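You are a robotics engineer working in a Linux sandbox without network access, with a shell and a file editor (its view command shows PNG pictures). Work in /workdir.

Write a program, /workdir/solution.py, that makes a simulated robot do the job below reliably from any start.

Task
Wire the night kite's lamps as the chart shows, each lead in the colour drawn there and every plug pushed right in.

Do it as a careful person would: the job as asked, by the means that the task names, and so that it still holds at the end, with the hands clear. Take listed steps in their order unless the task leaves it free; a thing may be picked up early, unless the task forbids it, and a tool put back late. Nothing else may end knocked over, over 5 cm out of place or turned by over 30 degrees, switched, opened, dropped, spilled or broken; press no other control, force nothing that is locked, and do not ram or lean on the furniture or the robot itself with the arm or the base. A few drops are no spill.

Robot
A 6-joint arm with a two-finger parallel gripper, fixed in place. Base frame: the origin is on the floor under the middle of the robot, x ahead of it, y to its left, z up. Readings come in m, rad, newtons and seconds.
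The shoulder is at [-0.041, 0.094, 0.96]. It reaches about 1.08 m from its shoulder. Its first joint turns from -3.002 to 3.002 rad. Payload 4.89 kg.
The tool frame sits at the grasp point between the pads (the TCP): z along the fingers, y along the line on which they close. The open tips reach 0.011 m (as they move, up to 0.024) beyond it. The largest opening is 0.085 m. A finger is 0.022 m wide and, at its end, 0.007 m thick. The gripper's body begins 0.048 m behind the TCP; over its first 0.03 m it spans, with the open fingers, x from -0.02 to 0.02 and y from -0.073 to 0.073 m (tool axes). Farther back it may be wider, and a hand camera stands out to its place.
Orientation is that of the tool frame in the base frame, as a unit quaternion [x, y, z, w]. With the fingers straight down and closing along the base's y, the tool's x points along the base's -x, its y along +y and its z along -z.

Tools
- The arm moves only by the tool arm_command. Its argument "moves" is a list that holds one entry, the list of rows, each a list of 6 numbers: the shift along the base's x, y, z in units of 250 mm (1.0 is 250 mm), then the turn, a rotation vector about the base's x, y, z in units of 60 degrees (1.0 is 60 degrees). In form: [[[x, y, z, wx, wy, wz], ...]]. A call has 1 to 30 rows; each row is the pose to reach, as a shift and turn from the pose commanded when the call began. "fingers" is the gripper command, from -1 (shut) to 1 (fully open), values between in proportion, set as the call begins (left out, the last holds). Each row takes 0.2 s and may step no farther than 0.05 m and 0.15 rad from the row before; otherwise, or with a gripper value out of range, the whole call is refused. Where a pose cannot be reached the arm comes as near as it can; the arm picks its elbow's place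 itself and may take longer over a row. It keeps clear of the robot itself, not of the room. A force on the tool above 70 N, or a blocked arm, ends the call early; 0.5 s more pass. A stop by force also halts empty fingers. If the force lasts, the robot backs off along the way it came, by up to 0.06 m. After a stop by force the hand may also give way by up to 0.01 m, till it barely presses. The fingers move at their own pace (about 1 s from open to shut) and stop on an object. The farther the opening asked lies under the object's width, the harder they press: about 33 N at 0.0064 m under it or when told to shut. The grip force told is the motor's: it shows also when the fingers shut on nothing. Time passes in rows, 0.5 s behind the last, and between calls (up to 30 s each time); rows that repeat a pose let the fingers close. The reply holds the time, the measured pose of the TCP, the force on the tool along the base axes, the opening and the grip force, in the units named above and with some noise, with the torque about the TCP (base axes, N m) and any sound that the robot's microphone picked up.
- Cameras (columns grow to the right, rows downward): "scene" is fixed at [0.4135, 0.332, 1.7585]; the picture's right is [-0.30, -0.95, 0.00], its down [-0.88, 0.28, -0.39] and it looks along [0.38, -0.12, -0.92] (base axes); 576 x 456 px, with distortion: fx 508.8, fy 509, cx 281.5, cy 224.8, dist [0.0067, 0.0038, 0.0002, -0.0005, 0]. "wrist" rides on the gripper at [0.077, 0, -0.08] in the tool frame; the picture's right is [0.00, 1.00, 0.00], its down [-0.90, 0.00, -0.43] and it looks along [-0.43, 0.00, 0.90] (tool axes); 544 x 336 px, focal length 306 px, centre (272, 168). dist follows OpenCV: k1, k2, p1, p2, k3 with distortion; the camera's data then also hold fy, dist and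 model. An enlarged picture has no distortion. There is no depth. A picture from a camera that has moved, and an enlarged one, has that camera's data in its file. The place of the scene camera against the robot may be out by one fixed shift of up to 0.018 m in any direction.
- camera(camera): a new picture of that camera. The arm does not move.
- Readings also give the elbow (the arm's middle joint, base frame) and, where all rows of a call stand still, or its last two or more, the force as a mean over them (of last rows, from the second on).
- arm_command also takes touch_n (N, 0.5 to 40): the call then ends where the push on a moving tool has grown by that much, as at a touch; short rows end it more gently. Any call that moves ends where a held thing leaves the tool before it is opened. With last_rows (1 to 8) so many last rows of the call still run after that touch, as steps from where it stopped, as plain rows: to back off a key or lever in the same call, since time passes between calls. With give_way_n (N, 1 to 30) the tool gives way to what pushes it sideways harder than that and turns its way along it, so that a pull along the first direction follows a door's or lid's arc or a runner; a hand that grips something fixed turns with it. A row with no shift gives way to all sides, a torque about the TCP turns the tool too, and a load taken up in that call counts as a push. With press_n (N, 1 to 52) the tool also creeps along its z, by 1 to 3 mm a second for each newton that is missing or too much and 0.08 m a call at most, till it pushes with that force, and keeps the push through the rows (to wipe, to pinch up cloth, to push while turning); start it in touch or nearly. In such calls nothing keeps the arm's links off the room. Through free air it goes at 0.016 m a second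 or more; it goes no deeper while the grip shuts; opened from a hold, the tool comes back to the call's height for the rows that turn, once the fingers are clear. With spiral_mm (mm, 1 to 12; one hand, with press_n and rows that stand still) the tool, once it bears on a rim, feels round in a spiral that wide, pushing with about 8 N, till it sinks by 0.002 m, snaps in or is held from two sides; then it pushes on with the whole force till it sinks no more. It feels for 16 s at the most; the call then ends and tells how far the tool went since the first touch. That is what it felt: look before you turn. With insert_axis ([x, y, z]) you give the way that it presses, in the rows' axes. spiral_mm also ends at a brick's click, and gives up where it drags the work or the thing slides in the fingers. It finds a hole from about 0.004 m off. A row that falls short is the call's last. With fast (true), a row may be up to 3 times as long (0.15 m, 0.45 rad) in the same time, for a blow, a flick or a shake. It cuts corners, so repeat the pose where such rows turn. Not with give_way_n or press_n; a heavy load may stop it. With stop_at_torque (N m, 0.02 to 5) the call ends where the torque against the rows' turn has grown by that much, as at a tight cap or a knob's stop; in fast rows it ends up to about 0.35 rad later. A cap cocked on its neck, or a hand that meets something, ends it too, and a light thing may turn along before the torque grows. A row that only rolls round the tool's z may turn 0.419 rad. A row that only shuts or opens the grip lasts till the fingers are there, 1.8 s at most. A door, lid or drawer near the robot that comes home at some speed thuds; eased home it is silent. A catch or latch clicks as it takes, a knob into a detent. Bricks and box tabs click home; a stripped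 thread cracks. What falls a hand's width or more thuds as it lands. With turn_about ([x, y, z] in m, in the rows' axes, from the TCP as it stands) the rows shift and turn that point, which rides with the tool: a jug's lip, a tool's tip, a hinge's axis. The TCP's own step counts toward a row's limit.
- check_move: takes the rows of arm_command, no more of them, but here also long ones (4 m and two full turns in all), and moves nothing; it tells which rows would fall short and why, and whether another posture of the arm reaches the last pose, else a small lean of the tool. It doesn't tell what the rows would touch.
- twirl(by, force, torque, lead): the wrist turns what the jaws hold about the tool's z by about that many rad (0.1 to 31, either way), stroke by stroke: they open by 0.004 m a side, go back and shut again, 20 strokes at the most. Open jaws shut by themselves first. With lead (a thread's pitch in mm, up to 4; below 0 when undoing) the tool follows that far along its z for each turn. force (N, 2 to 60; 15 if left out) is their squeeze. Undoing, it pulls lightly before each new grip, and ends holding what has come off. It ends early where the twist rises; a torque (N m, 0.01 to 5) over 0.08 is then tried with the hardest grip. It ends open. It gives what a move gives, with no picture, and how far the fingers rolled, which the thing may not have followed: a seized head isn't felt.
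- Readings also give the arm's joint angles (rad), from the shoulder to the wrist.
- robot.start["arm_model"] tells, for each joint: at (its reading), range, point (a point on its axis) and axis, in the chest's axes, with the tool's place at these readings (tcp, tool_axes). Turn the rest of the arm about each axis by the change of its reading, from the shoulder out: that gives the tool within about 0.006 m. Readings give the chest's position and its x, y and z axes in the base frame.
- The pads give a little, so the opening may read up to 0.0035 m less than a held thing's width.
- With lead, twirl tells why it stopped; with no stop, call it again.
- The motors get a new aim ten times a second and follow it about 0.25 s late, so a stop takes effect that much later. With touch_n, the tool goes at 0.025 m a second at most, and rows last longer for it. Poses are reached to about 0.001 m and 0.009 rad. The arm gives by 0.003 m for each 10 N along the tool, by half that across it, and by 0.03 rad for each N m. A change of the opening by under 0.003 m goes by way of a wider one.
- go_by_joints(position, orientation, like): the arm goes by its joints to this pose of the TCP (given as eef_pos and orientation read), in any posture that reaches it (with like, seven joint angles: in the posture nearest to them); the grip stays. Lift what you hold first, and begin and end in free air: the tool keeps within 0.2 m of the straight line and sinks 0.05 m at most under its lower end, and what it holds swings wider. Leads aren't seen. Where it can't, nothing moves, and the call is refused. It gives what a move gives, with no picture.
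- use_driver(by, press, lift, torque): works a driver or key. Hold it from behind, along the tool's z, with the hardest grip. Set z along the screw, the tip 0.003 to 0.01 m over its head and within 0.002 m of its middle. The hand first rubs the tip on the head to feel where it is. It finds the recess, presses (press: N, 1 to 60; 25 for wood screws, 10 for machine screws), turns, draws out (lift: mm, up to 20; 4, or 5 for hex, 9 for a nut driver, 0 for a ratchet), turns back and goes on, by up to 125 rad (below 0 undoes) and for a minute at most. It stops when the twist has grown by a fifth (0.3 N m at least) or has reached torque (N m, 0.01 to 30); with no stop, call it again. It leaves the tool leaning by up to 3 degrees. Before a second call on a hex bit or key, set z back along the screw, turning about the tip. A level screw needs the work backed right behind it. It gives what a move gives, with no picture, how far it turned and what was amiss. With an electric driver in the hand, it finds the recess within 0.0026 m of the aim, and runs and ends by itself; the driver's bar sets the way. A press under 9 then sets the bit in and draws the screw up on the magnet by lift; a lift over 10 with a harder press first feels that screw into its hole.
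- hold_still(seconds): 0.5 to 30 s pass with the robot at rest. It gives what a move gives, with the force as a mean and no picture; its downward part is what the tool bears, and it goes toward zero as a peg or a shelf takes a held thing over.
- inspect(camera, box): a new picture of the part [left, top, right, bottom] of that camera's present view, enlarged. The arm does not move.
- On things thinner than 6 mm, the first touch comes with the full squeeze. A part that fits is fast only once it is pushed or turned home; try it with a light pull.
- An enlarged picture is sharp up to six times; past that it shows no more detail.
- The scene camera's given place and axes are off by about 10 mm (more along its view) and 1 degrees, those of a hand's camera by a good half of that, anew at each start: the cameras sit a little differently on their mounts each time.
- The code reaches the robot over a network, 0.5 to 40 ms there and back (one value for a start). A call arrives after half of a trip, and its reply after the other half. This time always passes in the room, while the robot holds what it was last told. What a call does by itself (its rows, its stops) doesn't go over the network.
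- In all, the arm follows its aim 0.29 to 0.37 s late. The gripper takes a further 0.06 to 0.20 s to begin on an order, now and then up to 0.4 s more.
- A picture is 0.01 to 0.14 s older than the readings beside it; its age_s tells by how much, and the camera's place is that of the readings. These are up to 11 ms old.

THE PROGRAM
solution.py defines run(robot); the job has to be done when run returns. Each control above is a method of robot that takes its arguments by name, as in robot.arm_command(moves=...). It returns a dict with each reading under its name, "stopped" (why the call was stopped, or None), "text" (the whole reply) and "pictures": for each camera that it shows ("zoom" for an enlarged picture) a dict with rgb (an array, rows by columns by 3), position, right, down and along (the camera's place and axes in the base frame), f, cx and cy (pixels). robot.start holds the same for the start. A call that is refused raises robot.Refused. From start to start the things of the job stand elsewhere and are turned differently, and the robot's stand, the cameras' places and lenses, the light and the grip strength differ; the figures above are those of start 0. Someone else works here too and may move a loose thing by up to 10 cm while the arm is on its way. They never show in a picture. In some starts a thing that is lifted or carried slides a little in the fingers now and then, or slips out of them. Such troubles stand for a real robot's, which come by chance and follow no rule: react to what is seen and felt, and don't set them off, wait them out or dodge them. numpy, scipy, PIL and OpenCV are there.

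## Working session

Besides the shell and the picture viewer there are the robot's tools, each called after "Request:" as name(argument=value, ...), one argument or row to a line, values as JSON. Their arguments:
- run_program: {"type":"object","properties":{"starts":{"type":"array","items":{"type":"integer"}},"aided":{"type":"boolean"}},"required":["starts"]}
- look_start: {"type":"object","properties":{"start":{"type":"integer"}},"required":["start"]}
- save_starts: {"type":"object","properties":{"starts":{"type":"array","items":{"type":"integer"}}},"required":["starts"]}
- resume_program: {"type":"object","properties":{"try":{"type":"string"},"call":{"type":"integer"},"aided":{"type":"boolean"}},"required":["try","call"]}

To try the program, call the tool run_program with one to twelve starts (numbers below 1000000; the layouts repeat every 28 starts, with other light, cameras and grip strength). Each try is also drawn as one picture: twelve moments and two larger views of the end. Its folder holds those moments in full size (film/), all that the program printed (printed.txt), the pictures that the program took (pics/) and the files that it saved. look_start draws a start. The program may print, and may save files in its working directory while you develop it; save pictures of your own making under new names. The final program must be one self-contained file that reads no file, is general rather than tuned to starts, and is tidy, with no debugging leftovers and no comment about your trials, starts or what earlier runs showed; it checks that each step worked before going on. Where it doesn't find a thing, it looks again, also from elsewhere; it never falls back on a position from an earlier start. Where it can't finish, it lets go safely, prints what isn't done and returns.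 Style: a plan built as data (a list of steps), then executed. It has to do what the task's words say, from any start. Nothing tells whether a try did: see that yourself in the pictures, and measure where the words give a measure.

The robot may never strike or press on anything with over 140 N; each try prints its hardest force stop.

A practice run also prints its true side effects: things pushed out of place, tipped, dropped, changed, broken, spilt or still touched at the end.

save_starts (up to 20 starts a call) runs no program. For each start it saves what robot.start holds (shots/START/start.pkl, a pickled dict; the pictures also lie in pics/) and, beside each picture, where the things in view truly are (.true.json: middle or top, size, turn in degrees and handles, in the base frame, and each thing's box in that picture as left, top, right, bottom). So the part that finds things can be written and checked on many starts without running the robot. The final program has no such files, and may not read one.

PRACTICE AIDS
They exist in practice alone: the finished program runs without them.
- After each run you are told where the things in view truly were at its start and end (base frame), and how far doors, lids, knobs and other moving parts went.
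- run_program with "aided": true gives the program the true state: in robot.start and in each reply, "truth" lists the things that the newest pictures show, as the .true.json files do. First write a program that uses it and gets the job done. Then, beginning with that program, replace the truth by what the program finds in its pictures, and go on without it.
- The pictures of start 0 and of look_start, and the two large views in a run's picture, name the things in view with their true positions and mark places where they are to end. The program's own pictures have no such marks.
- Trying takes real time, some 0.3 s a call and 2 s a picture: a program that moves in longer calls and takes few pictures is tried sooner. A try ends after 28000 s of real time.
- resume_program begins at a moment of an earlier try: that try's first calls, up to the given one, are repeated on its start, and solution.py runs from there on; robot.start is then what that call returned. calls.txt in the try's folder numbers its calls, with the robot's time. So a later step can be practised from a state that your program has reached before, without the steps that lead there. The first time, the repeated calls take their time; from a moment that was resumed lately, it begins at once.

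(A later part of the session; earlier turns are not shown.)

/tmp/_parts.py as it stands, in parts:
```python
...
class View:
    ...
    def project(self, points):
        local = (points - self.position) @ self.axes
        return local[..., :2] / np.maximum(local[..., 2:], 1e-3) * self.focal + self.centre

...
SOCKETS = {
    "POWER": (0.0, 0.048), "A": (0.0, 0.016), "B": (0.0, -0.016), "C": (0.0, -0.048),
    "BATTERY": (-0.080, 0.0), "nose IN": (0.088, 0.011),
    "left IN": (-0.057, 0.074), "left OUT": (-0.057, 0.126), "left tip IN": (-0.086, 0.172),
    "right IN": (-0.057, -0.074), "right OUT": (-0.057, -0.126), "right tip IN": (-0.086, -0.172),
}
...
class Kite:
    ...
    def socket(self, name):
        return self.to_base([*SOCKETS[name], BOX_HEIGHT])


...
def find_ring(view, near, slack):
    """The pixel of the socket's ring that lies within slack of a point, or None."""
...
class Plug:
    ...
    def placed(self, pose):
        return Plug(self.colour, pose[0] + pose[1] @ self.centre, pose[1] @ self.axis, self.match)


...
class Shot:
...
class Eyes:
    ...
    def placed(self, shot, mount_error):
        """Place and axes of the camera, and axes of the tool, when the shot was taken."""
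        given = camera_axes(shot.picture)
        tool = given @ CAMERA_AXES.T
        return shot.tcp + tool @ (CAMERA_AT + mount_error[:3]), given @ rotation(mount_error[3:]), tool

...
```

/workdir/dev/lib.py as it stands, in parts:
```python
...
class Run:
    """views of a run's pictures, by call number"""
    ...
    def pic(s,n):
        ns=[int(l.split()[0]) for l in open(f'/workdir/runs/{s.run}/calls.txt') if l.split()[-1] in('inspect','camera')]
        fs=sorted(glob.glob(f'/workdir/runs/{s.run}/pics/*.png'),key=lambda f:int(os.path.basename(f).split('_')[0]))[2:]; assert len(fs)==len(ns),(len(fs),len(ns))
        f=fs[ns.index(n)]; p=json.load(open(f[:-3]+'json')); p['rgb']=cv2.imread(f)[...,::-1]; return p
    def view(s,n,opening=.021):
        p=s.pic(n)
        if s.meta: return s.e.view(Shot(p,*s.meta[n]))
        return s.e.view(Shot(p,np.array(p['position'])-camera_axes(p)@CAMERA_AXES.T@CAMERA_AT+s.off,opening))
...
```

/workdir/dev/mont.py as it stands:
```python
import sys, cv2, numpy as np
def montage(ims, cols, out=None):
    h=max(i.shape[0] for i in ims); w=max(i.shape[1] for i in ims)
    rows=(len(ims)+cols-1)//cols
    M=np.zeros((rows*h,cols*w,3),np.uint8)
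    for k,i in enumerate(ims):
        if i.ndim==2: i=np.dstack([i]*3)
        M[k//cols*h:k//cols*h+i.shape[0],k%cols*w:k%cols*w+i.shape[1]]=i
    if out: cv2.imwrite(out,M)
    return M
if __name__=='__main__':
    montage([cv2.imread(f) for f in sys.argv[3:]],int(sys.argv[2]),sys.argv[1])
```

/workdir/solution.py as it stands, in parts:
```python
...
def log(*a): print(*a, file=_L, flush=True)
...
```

View /workdir/v/a.png

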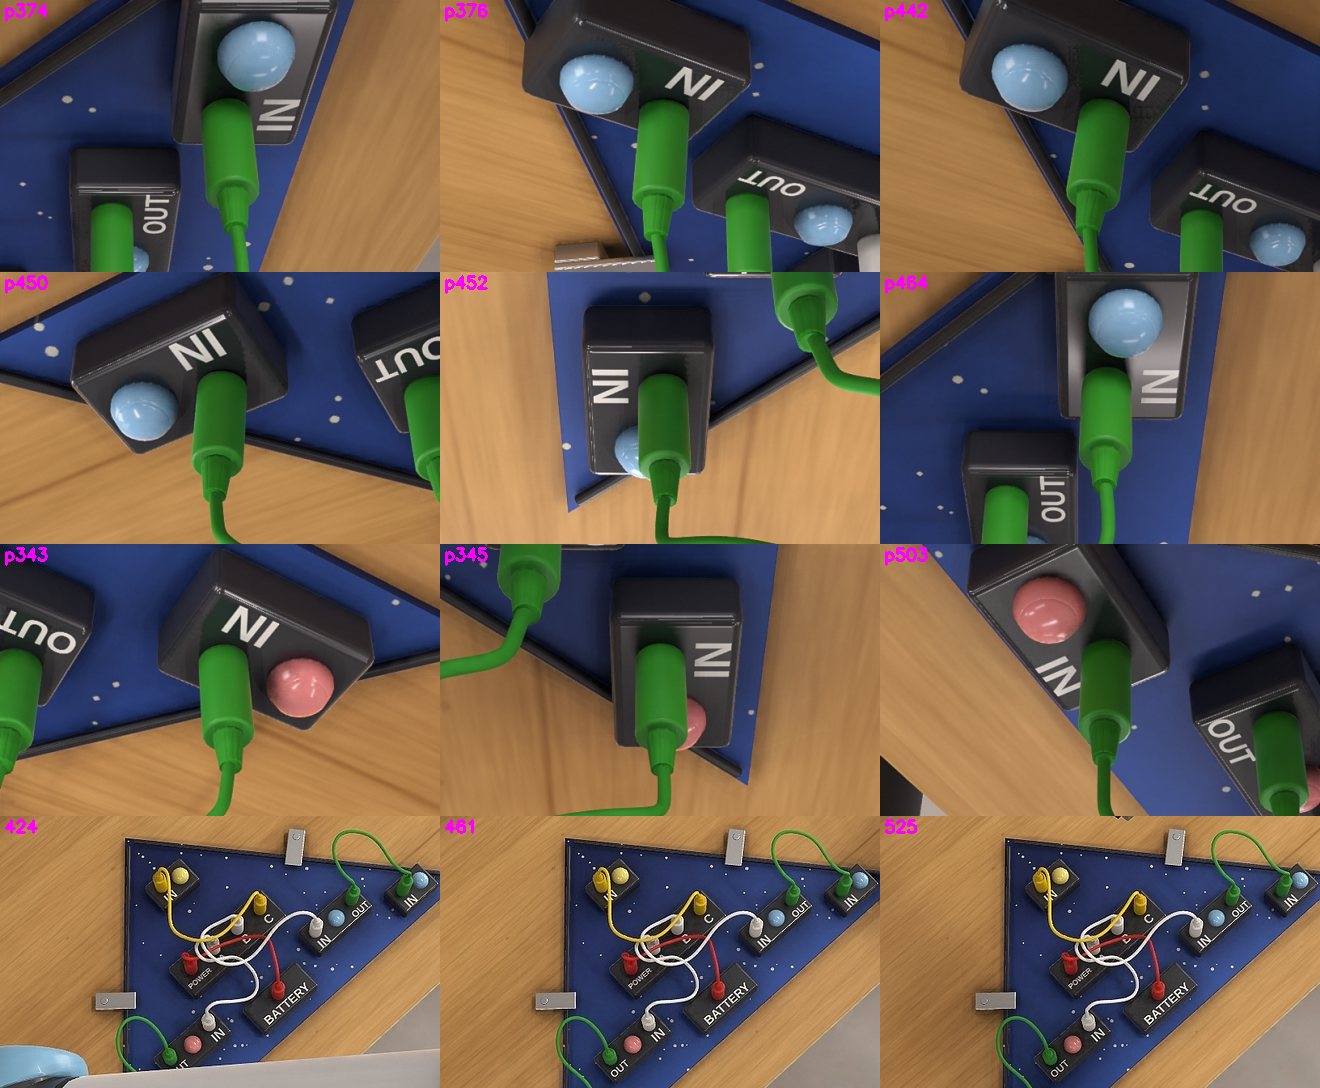

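```bash
cd /workdir; grep -h "find_kite" runs/02[2678]_start*/log.txt | awk '{print $1,$4,$5,$6}' | tr '\n' ';'; echo; cat > dev/rises.py <<'EOF'
import re,glob,sys,numpy as np
rows=[]
for run in sorted(sum([glob.glob(f'/workdir/runs/{b}_start*') for b in sys.argv[1:]],[])):
    L=open(run+'/log.txt').read(); rs=[]
    for m in re.finditer(r'#(\d+) look_at_seat -> (.*?) (rise (\S+) .*?|unseen) \| (.*)',L):
        for c,b,r in re.findall(r'(\d+)@(\S+):(\S+)',m[5]): rs.append((m[2],float(b),np.nan if r=='-' else float(r)))
    a=np.array([r for _,_,r in rs]); ok=a[np.isfinite(a)]
    print(run[-11:],len(a),'unclear',np.isnan(a).sum(),'mean %.2f sd %.2f'%(ok.mean(),ok.std()),[(s,int(b),r) for s,b,r in rs if r>=.7])
EOF
python dev/rises.py 028; head -30 runs/028_start92/calls.txt
```

```text
#14 [781.1 180.3 740.1];#14 [680.9 280.1 740.3];#14 [680.9 279.8 739.7];#14 [680.9 279.9 739.6];#14 [630.9 230.3 739.8];#14 [730.9 280.2 739.6];#14 [581.2 280.2 739.8];#14 [630.9 280.1 739.8];#14 [630.9 280.0 739.9];#14 [680.8 280.0 739.9];#14 [730.8 180.3 740.0];#14 [631.1 230.0 740.2];#14 [630.9 280.1 739.9];#14 [631.2 229.7 739.8];#14 [781.1 180.0 739.9];#14 [631.1 230.0 739.7];#14 [581.0 229.8 739.7];#14 [781.1 330.0 739.6];#14 [581.1 380.0 740.0];#14 [630.8 330.0 739.8];#14 [680.9 330.0 740.1];#14 [731.1 229.9 739.2];#14 [631.4 179.7 740.2];#14 [631.3 279.9 739.8];#14 [681.0 279.9 739.8];#14 [731.0 230.0 739.3];#14 [581.1 180.1 739.7];#14 [630.8 280.1 739.4];#14 [681.2 230.0 739.7];#14 [581.0 279.9 739.8];#14 [631.1 379.9 739.5];#14 [681.0 280.0 740.0];#14 [680.9 280.0 739.7];#14 [730.8 279.9 739.7];#14 [681.1 330.2 739.8];#14 [580.7 230.2 740.3];#14 [781.0 329.6 740.1];#14 [581.1 380.2 739.7];#14 [630.9 330.1 740.0];#14 [681.0 329.8 740.0];#14 [731.0 230.2 739.8];#14 [631.0 179.9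 739.7];#14 [681.2 279.8 739.5];#14 [730.9 230.1 740.1];#14 [580.8 180.1 739.2];#14 [630.9 279.9 740.0];#14 [681.1 229.9 739.4];#14 [630.9 230.3 739.5];
028_start84 45 unclear 7 mean -0.29 sd 0.30 []
028_start85 49 unclear 10 mean 0.04 sd 0.31 [('left tip IN', 110, 0.8)]
028_start86 48 unclear 10 mean -0.23 sd 0.31 []
028_start87 45 unclear 7 mean -0.18 sd 0.32 []
028_start88 50 unclear 9 mean 0.02 sd 0.46 [('left IN', 130, 1.0), ('left IN', 60, 1.6), ('left IN', 180, 1.0)]
028_start89 45 unclear 7 mean 0.02 sd 0.26 []
028_start90 52 unclear 12 mean 0.03 sd 0.42 [('left tip IN', 150, 0.8), ('right IN', 150, 0.8)]
028_start91 47 unclear 9 mean -0.19 sd 0.40 []
028_start92 130 unclear 31 mean 0.21 sd 0.49 [('left tip IN', 150, 0.8), ('left tip IN', -150, 1.4), ('left tip IN', -150, 1.4), ('left tip IN', -90, 1.4), ('left tip IN', 120, 0.8), ('left tip IN', -150, 1.0), ('left tip IN', 150, 0.8), ('left tip IN', -150, 1.0), ('left tip IN', -91, 0.8), ('right tip IN', -160, 0.8), ('right tip IN', 150, 1.2), ('right tip IN', 91, 2.0), ('left tip IN', -150, 1.0)]
028_start93 41 unclear 3 mean -0.20 sd 0.22 []
028_start94 42 unclear 3 mean 0.22 sd 0.34 [('left OUT', 150, 0.8)]
028_start95 43 unclear 5 mean 0.04 sd 0.23 []
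1 0.1 s camera
2 0.1 s camera
3 4.6 s arm_command
4 4.6 s camera
5 8.5 s arm_command
6 8.5 s camera
7 13.9 s arm_command
8 14.0 s camera
9 17.0 s arm_command
10 17.1 s camera
11 20.1 s arm_command
12 20.1 s camera
13 23.2 s arm_command
14 23.2 s camera
15 29.2 s arm_command
16 29.3 s camera
17 29.3 s inspect
18 32.1 s arm_command
19 32.1 s inspect
20 32.2 s inspect
21 32.2 s inspect
22 32.3 s inspect
23 37.0 s arm_command
24 37.0 s inspect
25 41.4 s arm_command
26 41.4 s inspect
27 47.5 s arm_command
28 47.5 s inspect
29 49.0 s arm_command
30 50.4 s arm_command
```

```bash
cd /workdir; cat > dev/calchk.py <<'EOF'
exec(open('/workdir/dev/lib.py').read())
for run in sys.argv[1:]:
    R=Run(run); ns=[n for n in (6,8,10,12,14) if n in R.meta]
    shots=[Shot(R.pic(n),*R.meta[n]) for n in ns]; views=[R.e.view(s) for s in shots]
    print(run,R.kite.origin*1000,'yaw mrad %.1f'%(R.kite.yaw*1000),'f',views[0].focal,views[0].size,{k:v for k,v in shots[0].picture.items() if k in('age_s','dist','model')})
    seen=[(i,name,px) for i,v in enumerate(views) for name in SOCKETS if (px:=find_ring(v,R.kite.socket(name),.002)) is not None]
    for i,v in enumerate(views):
        e=[(name,v.project(R.kite.socket(name))-px) for j,name,px in seen if j==i]
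        print('  view',i,len(e),'rms %.2f'%np.sqrt(np.mean([x**2 for _,x in e])),[(n,x.round(1).tolist()) for n,x in e if np.abs(x).max()>.45])
    f0=[v.focal.copy() for v in views]
    for extra in (0,1):
        def misfit(x):
            k=Kite(x[6:9],x[9])
            for v,s,f in zip(views,shots,f0):
                v.position,v.axes,_=R.e.placed(s,x[:6]); v.focal=f*(1+extra*x[10])
            return np.r_[np.concatenate([views[i].project(k.socket(n))-px for i,n,px in seen]),x[:6]*20,x[10]]
        fit=least_squares(misfit,np.r_[R.e.mount_error,R.kite.origin,R.kite.yaw,0],loss='cauchy',f_scale=.5,x_scale=.001)
        print('  ',extra,(fit.x*1000).round(1),'cost %.2f'%fit.cost)
EOF
python dev/calchk.py 028_start92 028_start88 028_start94 028_start93 028_start84
```

```text
028_start92 [580.8344 180.131  739.1996] yaw mrad 5.1 f [306.1 306.1] [544 336] {'age_s': 0.045}
  view 0 12 rms 0.05 []
  view 1 9 rms 0.08 []
  view 2 12 rms 0.18 []
  view 3 9 rms 0.11 []
  view 4 10 rms 0.09 []
   0 [  3.3  -4.2  -1.5 -10.6  -0.2  -9.8 580.8 180.1 739.2   5.1   0. ] cost 0.66
   1 [  3.3  -4.2  -1.5 -10.6  -0.2  -9.8 580.8 180.1 739.2   5.1   0.1] cost 0.66
028_start88 [730.965  230.2255 739.7828] yaw mrad 2.5 f [306.1 306.1] [544 336] {'age_s': 0.03}
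  view 0 12 rms 0.09 []
  view 1 9 rms 0.10 []
  view 2 10 rms 0.07 []
  view 3 10 rms 0.09 []
  view 4 7 rms 0.10 []
   0 [ -6.1  -2.2  10.3   5.4  -1.3  -8.1 731.  230.2 739.8   2.5   0. ] cost 0.41
   1 [ -6.1  -2.2  10.3   5.4  -1.3  -8.1 731.  230.2 739.8   2.5  -0.4] cost 0.41
028_start94 [681.1039 229.8852 739.4099] yaw mrad -3.0 f [306.1 306.1] [544 336] {'age_s': 0.024}
  view 0 12 rms 0.10 []
  view 1 9 rms 0.13 []
  view 2 10 rms 0.12 []
  view 3 9 rms 0.15 []
  view 4 7 rms 0.07 []
   0 [ -0.5  -6.    5.2   4.2   5.9   6.  681.1 229.9 739.4  -3.    0. ] cost 0.65
   1 [ -0.6  -6.    5.4   4.2   5.9   6.  681.1 229.9 739.4  -3.   -0.8] cost 0.64
028_start93 [630.8574 279.8837 740.017 ] yaw mrad 1.2 f [306.1 306.1] [544 336] {'age_s': 0.047}
  view 0 12 rms 0.08 []
  view 1 8 rms 0.17 []
  view 2 12 rms 0.13 []
  view 3 10 rms 0.13 []
  view 4 8 rms 0.06 []
   0 [ -4.3  -5.2  -1.2   6.9  -2.7   0.1 630.9 279.9 740.    1.2   0. ] cost 0.68
   1 [ -4.2  -5.2  -1.4   6.8  -2.6   0.1 630.9 279.9 740.    1.2   1. ] cost 0.67
028_start84 [780.9693 329.5669 740.1009] yaw mrad 1.6 f [306.1 306.1] [544 336] {'age_s': 0.111}
  view 0 11 rms 0.07 []
  view 1 9 rms 0.27 [('nose IN', [-0.8, 0.6])]
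  view 2 12 rms 0.14 []
  view 3 10 rms 0.15 []
  view 4 9 rms 0.10 []
   0 [ -0.1   0.4  -3.3   3.8   3.1  -6.2 781.  329.6 740.1   1.6   0. ] cost 0.98
   1 [ -0.1   0.4  -3.3   3.7   3.1  -6.2 781.  329.6 740.1   1.6   0.4] cost 0.98
```

```bash
cd /workdir; mkdir -p parts_old/v028 && cp parts/* parts_old/v028/; cat dev/build.sh; cat parts/10_geometry.py parts/15_hand.py parts/50_arm.py
```

```text
#!/bin/bash
# build.sh            -> final;   build.sh dev ["OPT.update(...)"] -> with debug wrapper
cd /workdir; cat parts/*.py > solution.py
if [ "$1" = dev ]; then python3 - "$2" <<'P'
import sys
open('solution.py','a').write(open('dev/debug.py').read().replace('#OPT#',sys.argv[1]))
P
fi
python3 -m py_compile solution.py && wc -l solution.py
"""Wire the night kite's lamps as its chart shows."""
from collections import Counter, defaultdict
from contextlib import suppress
from dataclasses import dataclass
from functools import lru_cache
from itertools import product, takewhile
from statistics import median_low
from typing import Callable

import cv2
import numpy as np
from scipy import ndimage
from scipy.optimize import least_squares
from scipy.spatial.transform import Rotation
from scipy.special import expit

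UP = np.array([0.0, 0.0, 1.0])


class Trouble(Exception):
    """A step did not work out."""


def unit(v):
    v = np.asarray(v, float)
    return v / max(np.linalg.norm(v), 1e-12)


def rot_x(a):
    return np.array([[1, 0, 0], [0, np.cos(a), -np.sin(a)], [0, np.sin(a), np.cos(a)]])


def rot_y(a):
    return np.array([[np.cos(a), 0, np.sin(a)], [0, 1, 0], [-np.sin(a), 0, np.cos(a)]])


def rot_z(a):
    return np.array([[np.cos(a), -np.sin(a), 0], [np.sin(a), np.cos(a), 0], [0, 0, 1]])


def rotation(vector):
    return cv2.Rodrigues(np.asarray(vector, float))[0]


def turn_between(start, end):
    """Rotation vector, in the base frame, that takes one orientation to another."""
    return cv2.Rodrigues(end @ start.T)[0].ravel()


def aligning(start, end):
    """The shortest turn that takes one direction to another."""
    return rotation(unit(np.cross(start, end)) * np.arccos(np.clip(start @ end, -1, 1)))


def heading(angle):
    return np.array([np.cos(angle), np.sin(angle), 0.0])


def bearing(v):
    return np.arctan2(v[1], v[0])


def wrap(angle):
    return (angle + np.pi) % (2 * np.pi) - np.pi


def ramp(values, zero, one):
    return np.clip((values - zero) / (one - zero), 0, 1)


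def disc(radius):
    return cv2.getStructuringElement(cv2.MORPH_ELLIPSE, (2 * radius + 1,) * 2)


def flat_distance(a, b):
    return np.linalg.norm((np.asarray(a) - b)[..., :2], axis=-1)


# ---------------------------------------------------------------- the arm's geometry

SHOULDER = np.array([0.06, 0.0, 0.96])
UPPER_ARM, FOREARM, SIDE_STEP, WRIST_LINK, HAND_LENGTH = 0.425, 0.392, 0.134, 0.1, 0.242
JOINT_LOW = np.array([-2.9, -1.55, 0.22, -1.05, 0.3, -3.0])
JOINT_HIGH = np.array([2.9, 1.85, 2.75, 4.65, 2.84, 3.0])
POINT_DOWN = np.diag([-1.0, 1.0, -1.0])
CAMERA_AT = np.array([0.077, 0.0, -0.08])
CAMERA_AXES = np.array([[0.0, -0.903, -0.43], [1.0, 0.0, 0.0], [0.0, -0.43, 0.903]])


def hand(yaw, pitch):
    """Fingers down and camera towards the robot, then pitched and yawed."""
    return rot_z(yaw) @ rot_y(pitch) @ POINT_DOWN


def arm_points(q):
    """Elbow, end of the forearm, first and second wrist joint, and the tool's axes."""
    plane = rot_z(q[0])
    wrist_axes = plane @ rot_y(q[1] + q[2] - q[3])
    elbow = SHOULDER + plane @ (UPPER_ARM * rot_y(q[1])[:, 2])
    forearm_end = elbow + plane @ (FOREARM * rot_y(q[1] + q[2])[:, 2])
    first = forearm_end + SIDE_STEP * plane[:, 1]
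    second = first + WRIST_LINK * wrist_axes[:, 0]
    return elbow, forearm_end, first, second, wrist_axes @ rot_x(np.pi / 2 - q[4]) @ POINT_DOWN @ rot_z(q[5])


def tool_pose(q):
    *_, wrist, axes = arm_points(q)
    return wrist + HAND_LENGTH * axes[:, 2], axes


def joints_for(position, axes, strict=True):
    """Joint angles of the elbow-up posture, or None if the pose is out of reach."""
    wrist = position - HAND_LENGTH * axes[:, 2] - SHOULDER
    radius = np.hypot(wrist[0], wrist[1])
    if radius < SIDE_STEP + 0.03:
        return None
    swing = bearing(wrist) - np.arcsin(SIDE_STEP / radius)
    plane = rot_z(swing)
    along, wrist = plane.T @ axes[:, 2], plane.T @ wrist
    side, pitch = -np.arcsin(np.clip(along[1], -1, 1)), np.arctan2(-along[0], -along[2])
    spin = (plane @ rot_y(pitch) @ rot_x(-side) @ POINT_DOWN).T @ axes
    out, high = wrist[0] - WRIST_LINK * np.cos(pitch), wrist[2] + WRIST_LINK * np.sin(pitch)
    cosine = (out ** 2 + high ** 2 - UPPER_ARM ** 2 - FOREARM ** 2) / (2 * UPPER_ARM * FOREARM)
    elbow = np.arccos(np.clip(cosine, -1, 1))
    lift = np.arctan2(out, high) - np.arctan2(FOREARM * np.sin(elbow), UPPER_ARM + FOREARM * np.cos(elbow))
    q = np.array([swing, lift, elbow, lift + elbow - pitch, side + np.pi / 2, np.arctan2(spin[1, 0], spin[0, 0])])
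    return None if strict and ((q < JOINT_LOW).any() or (q > JOINT_HIGH).any()) else q


# ---------------------------------------------------------------- pictures

class View:
    """A picture with the place, axes (right, down, along) and lens of its camera."""

    def __init__(self, picture, position, axes):
        self.rgb = np.ascontiguousarray(picture["rgb"])
        self.position, self.axes = position, axes
        self.focal = np.array([picture["f"], picture.get("fy", picture["f"])], float)
        self.centre = np.array([picture["cx"], picture["cy"]], float) - 0.5
        self.size = np.array(self.rgb.shape[1::-1])
        if picture.get("dist") is not None:
            lens = np.array([[self.focal[0], 0, self.centre[0]], [0, self.focal[1], self.centre[1]], [0, 0, 1]])
            self.rgb = cv2.undistort(self.rgb, lens, np.array(picture["dist"], float))
        self.hidden = np.zeros(self.rgb.shape[:2], np.float32)
        self.gains, self.cache = np.ones(3), {}

    def depth(self, points):
        return (points - self.position) @ self.axes[:, 2]

    def project(self, points):
        local = (points - self.position) @ self.axes
        return local[..., :2] / np.maximum(local[..., 2:], 1e-3) * self.focal + self.centre

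    def ray(self, pixels):
        flat = (np.asarray(pixels, float) - self.centre) / self.focal
        return np.concatenate([flat, np.ones_like(flat[..., :1])], -1) @ self.axes.T

    def on_plane(self, pixels, height):
        ray = self.ray(pixels)
        return self.position + ray * (height - self.position[2]) / np.minimum(ray[..., 2:], -1e-6)

    def sample(self, image, points, outside=0.0):
        """The image's values where the points (rows by columns by 3) show."""
        return sample_pixels(image, self.project(points), outside)

    def sees(self, points):
        return self.sample(self.hidden, points, 1.0) < 0.05


def sample_pixels(image, pixels, outside=0.0):
    return cv2.remap(image, np.clip(pixels, -9999, 9999).astype(np.float32), None, cv2.INTER_LINEAR,
                     borderMode=cv2.BORDER_CONSTANT, borderValue=(outside,) * 4)


def camera_axes(picture):
    return Rotation.from_matrix(np.array([picture["right"], picture["down"], picture["along"]]).T).as_matrix()


def plane_grid(xs, ys, height):
    """Points of a level plane; rows run along x and columns along y."""
    x, y = np.meshgrid(xs, ys, indexing="ij")
    return np.dstack([x, y, np.full(x.shape, height)])


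# ---------------------------------------------------------------- the hand's shape (tool frame)

FINGER_TIP, FINGER_HALF_WIDTH, FULL_OPENING = 0.0244, 0.011, 0.085


def finger_tip(opening):
    """How far the fingers reach beyond the TCP; they swing on links."""
    return FINGER_TIP - 0.0571 + np.sqrt(0.0571 ** 2 - (opening / 2 - 0.0053) ** 2)


def block(front, back):
    """Corners of a block between two rectangles, each (x from, x to, y from, y to, z), in mm."""
    return np.array([[[[r[i], r[2 + j], r[4]] for j in (0, 1)] for i in (0, 1)] for r in (front, back)]) / 1000


def finger_blocks(opening):
    y, z = opening * 500, finger_tip(opening) * 1000
    left = [block((-11, 11, y, y + 7.5, z), (-11, 11, y, y + 7.5, z - 38)),
            block((-8, 8, y + 7, y + 12, z - 6), (-8, 8, y + 7, y + 15, z - 34)),
            block((-14, 14, y + 1, y + 16, z - 35), (-14, 14, y + 1, y + 33, z - 47)),
            block((-14, 14, y + 1, y + 34, z - 47), (-20, 20, 0, 69, -72))]
    return left + [corners * [1, -1, 1] for corners in left]


BODY_BLOCKS = [block((-20, 20, -69, 69, -72), (-20, 20, -62, 62, -95)),
               block((-20, 20, -30, 30, -68), (-39, 39, -25, 25, -106)),
               block((-39, 39, -20, 20, -106), (-40, 40, -20, 20, -200)),
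               block((-30, 30, -32, 32, -106), (-30, 30, -32, 32, -200)),
               block((-56, -32, -20, 20, -86), (-56, -32, -20, 20, -129)),
               block((72, 91, -17, 17, -86), (63, 100, -17, 17, -108)),
               block((63, 100, -17, 17, -108), (30, 80, -8, 8, -130))]
WRIST_BLOCK = block((-50, 50, -50, 50, -200), (-50, 50, -50, 50, -300))
JOINT_SHELL = 0.065 * np.vstack([np.eye(3), -np.eye(3)])


def skin(corners, spacing):
    """Points all over the faces of a block."""
    counts = [int(np.linalg.norm(np.diff(corners, axis=k), axis=-1).max() / spacing) + 2 for k in range(3)]
    shares = np.stack(np.meshgrid(*[np.linspace(0, 1, n) for n in counts], indexing="ij"), -1).reshape(-1, 3)
    shares = shares[((shares == 0) | (shares == 1)).any(1)]
    weights = [np.stack([1 - shares[:, k], shares[:, k]], 1) for k in range(3)]
    return np.einsum("ni,nj,nk,ijkd->nd", *weights, corners)


@lru_cache(maxsize=None)
def hand_points(opening):
    fingers = map(skin, finger_blocks(opening), [0.003, 0.004, 0.006, 0.009] * 2)
    return np.vstack([*fingers, *(skin(corners, 0.01) for corners in BODY_BLOCKS), skin(WRIST_BLOCK, 0.03)])


# ---------------------------------------------------------------- moving the arm

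def rows_for_one_call(poses):
    """How many of the rows to send, so that the arm pauses where it is slow anyway."""
    if len(poses) <= ROWS_PER_CALL:
        return len(poses)
    return min(range(ROWS_PER_CALL, 2, -1), key=lambda count: np.linalg.norm(poses[count][0] - poses[count - 1][0])
               + 0.0001 * (ROWS_PER_CALL - count))


class Arm:
    """Sends rows, and keeps track of the commanded pose and of what was heard."""

    def __init__(self, robot):
        self.robot, self.reading = robot, robot.start
        self.aim = self.pose
        self.heard, self.heard_pop = "", False

    @property
    def pose(self):
        return np.array(self.reading["eef_pos"]), Rotation.from_quat(self.reading["orientation"]).as_matrix()

    @property
    def opening(self):
        return self.reading["gripper_width"]

    def follow(self, poses, opening=None, **options):
        """Runs through the poses; returns why the arm stopped early, or None."""
        self.heard = ""
        if opening is not None:
            options["fingers"] = float(np.clip(2 * opening / FULL_OPENING - 1, -1, 1))
        while poses:
            count = rows_for_one_call(poses)
            part, poses = poses[:count], poses[count:]
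            rows = [np.r_[(position - self.aim[0]) / 0.25, turn_between(self.aim[1], axes) / np.radians(60)].tolist()
                    for position, axes in part]
            try:
                self.reading = self.robot.arm_command(moves=[rows], **options)
            except self.robot.Refused as refusal:
                raise Trouble(f"a move was refused: {refusal}") from refusal
            self.heard += str(self.reading.get("heard", ""))
            self.heard_pop |= "pop" in self.heard
            self.update_aim(part[-1], bool(self.reading["stopped"]) or "press_n" in options)
            if self.reading["stopped"]:
                return self.reading["stopped"]
        return None

    def update_aim(self, wanted, lost_track):
        """Blends in the measured pose, so that a lasting offset is made up for by the next move."""
        position, axes = self.pose
        share = 1.0 if lost_track or np.linalg.norm(position - wanted[0]) > 0.006 else 0.6
        self.aim = straight(wanted, (position, axes))(share)

    def line_to(self, pose, pace, rest=0, **options):
        return self.follow(rows_along(straight(self.aim, pose), pace) + [pose] * rest, **options)

    def set_opening(self, opening):
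        return self.follow([self.aim] * 2, opening)
```

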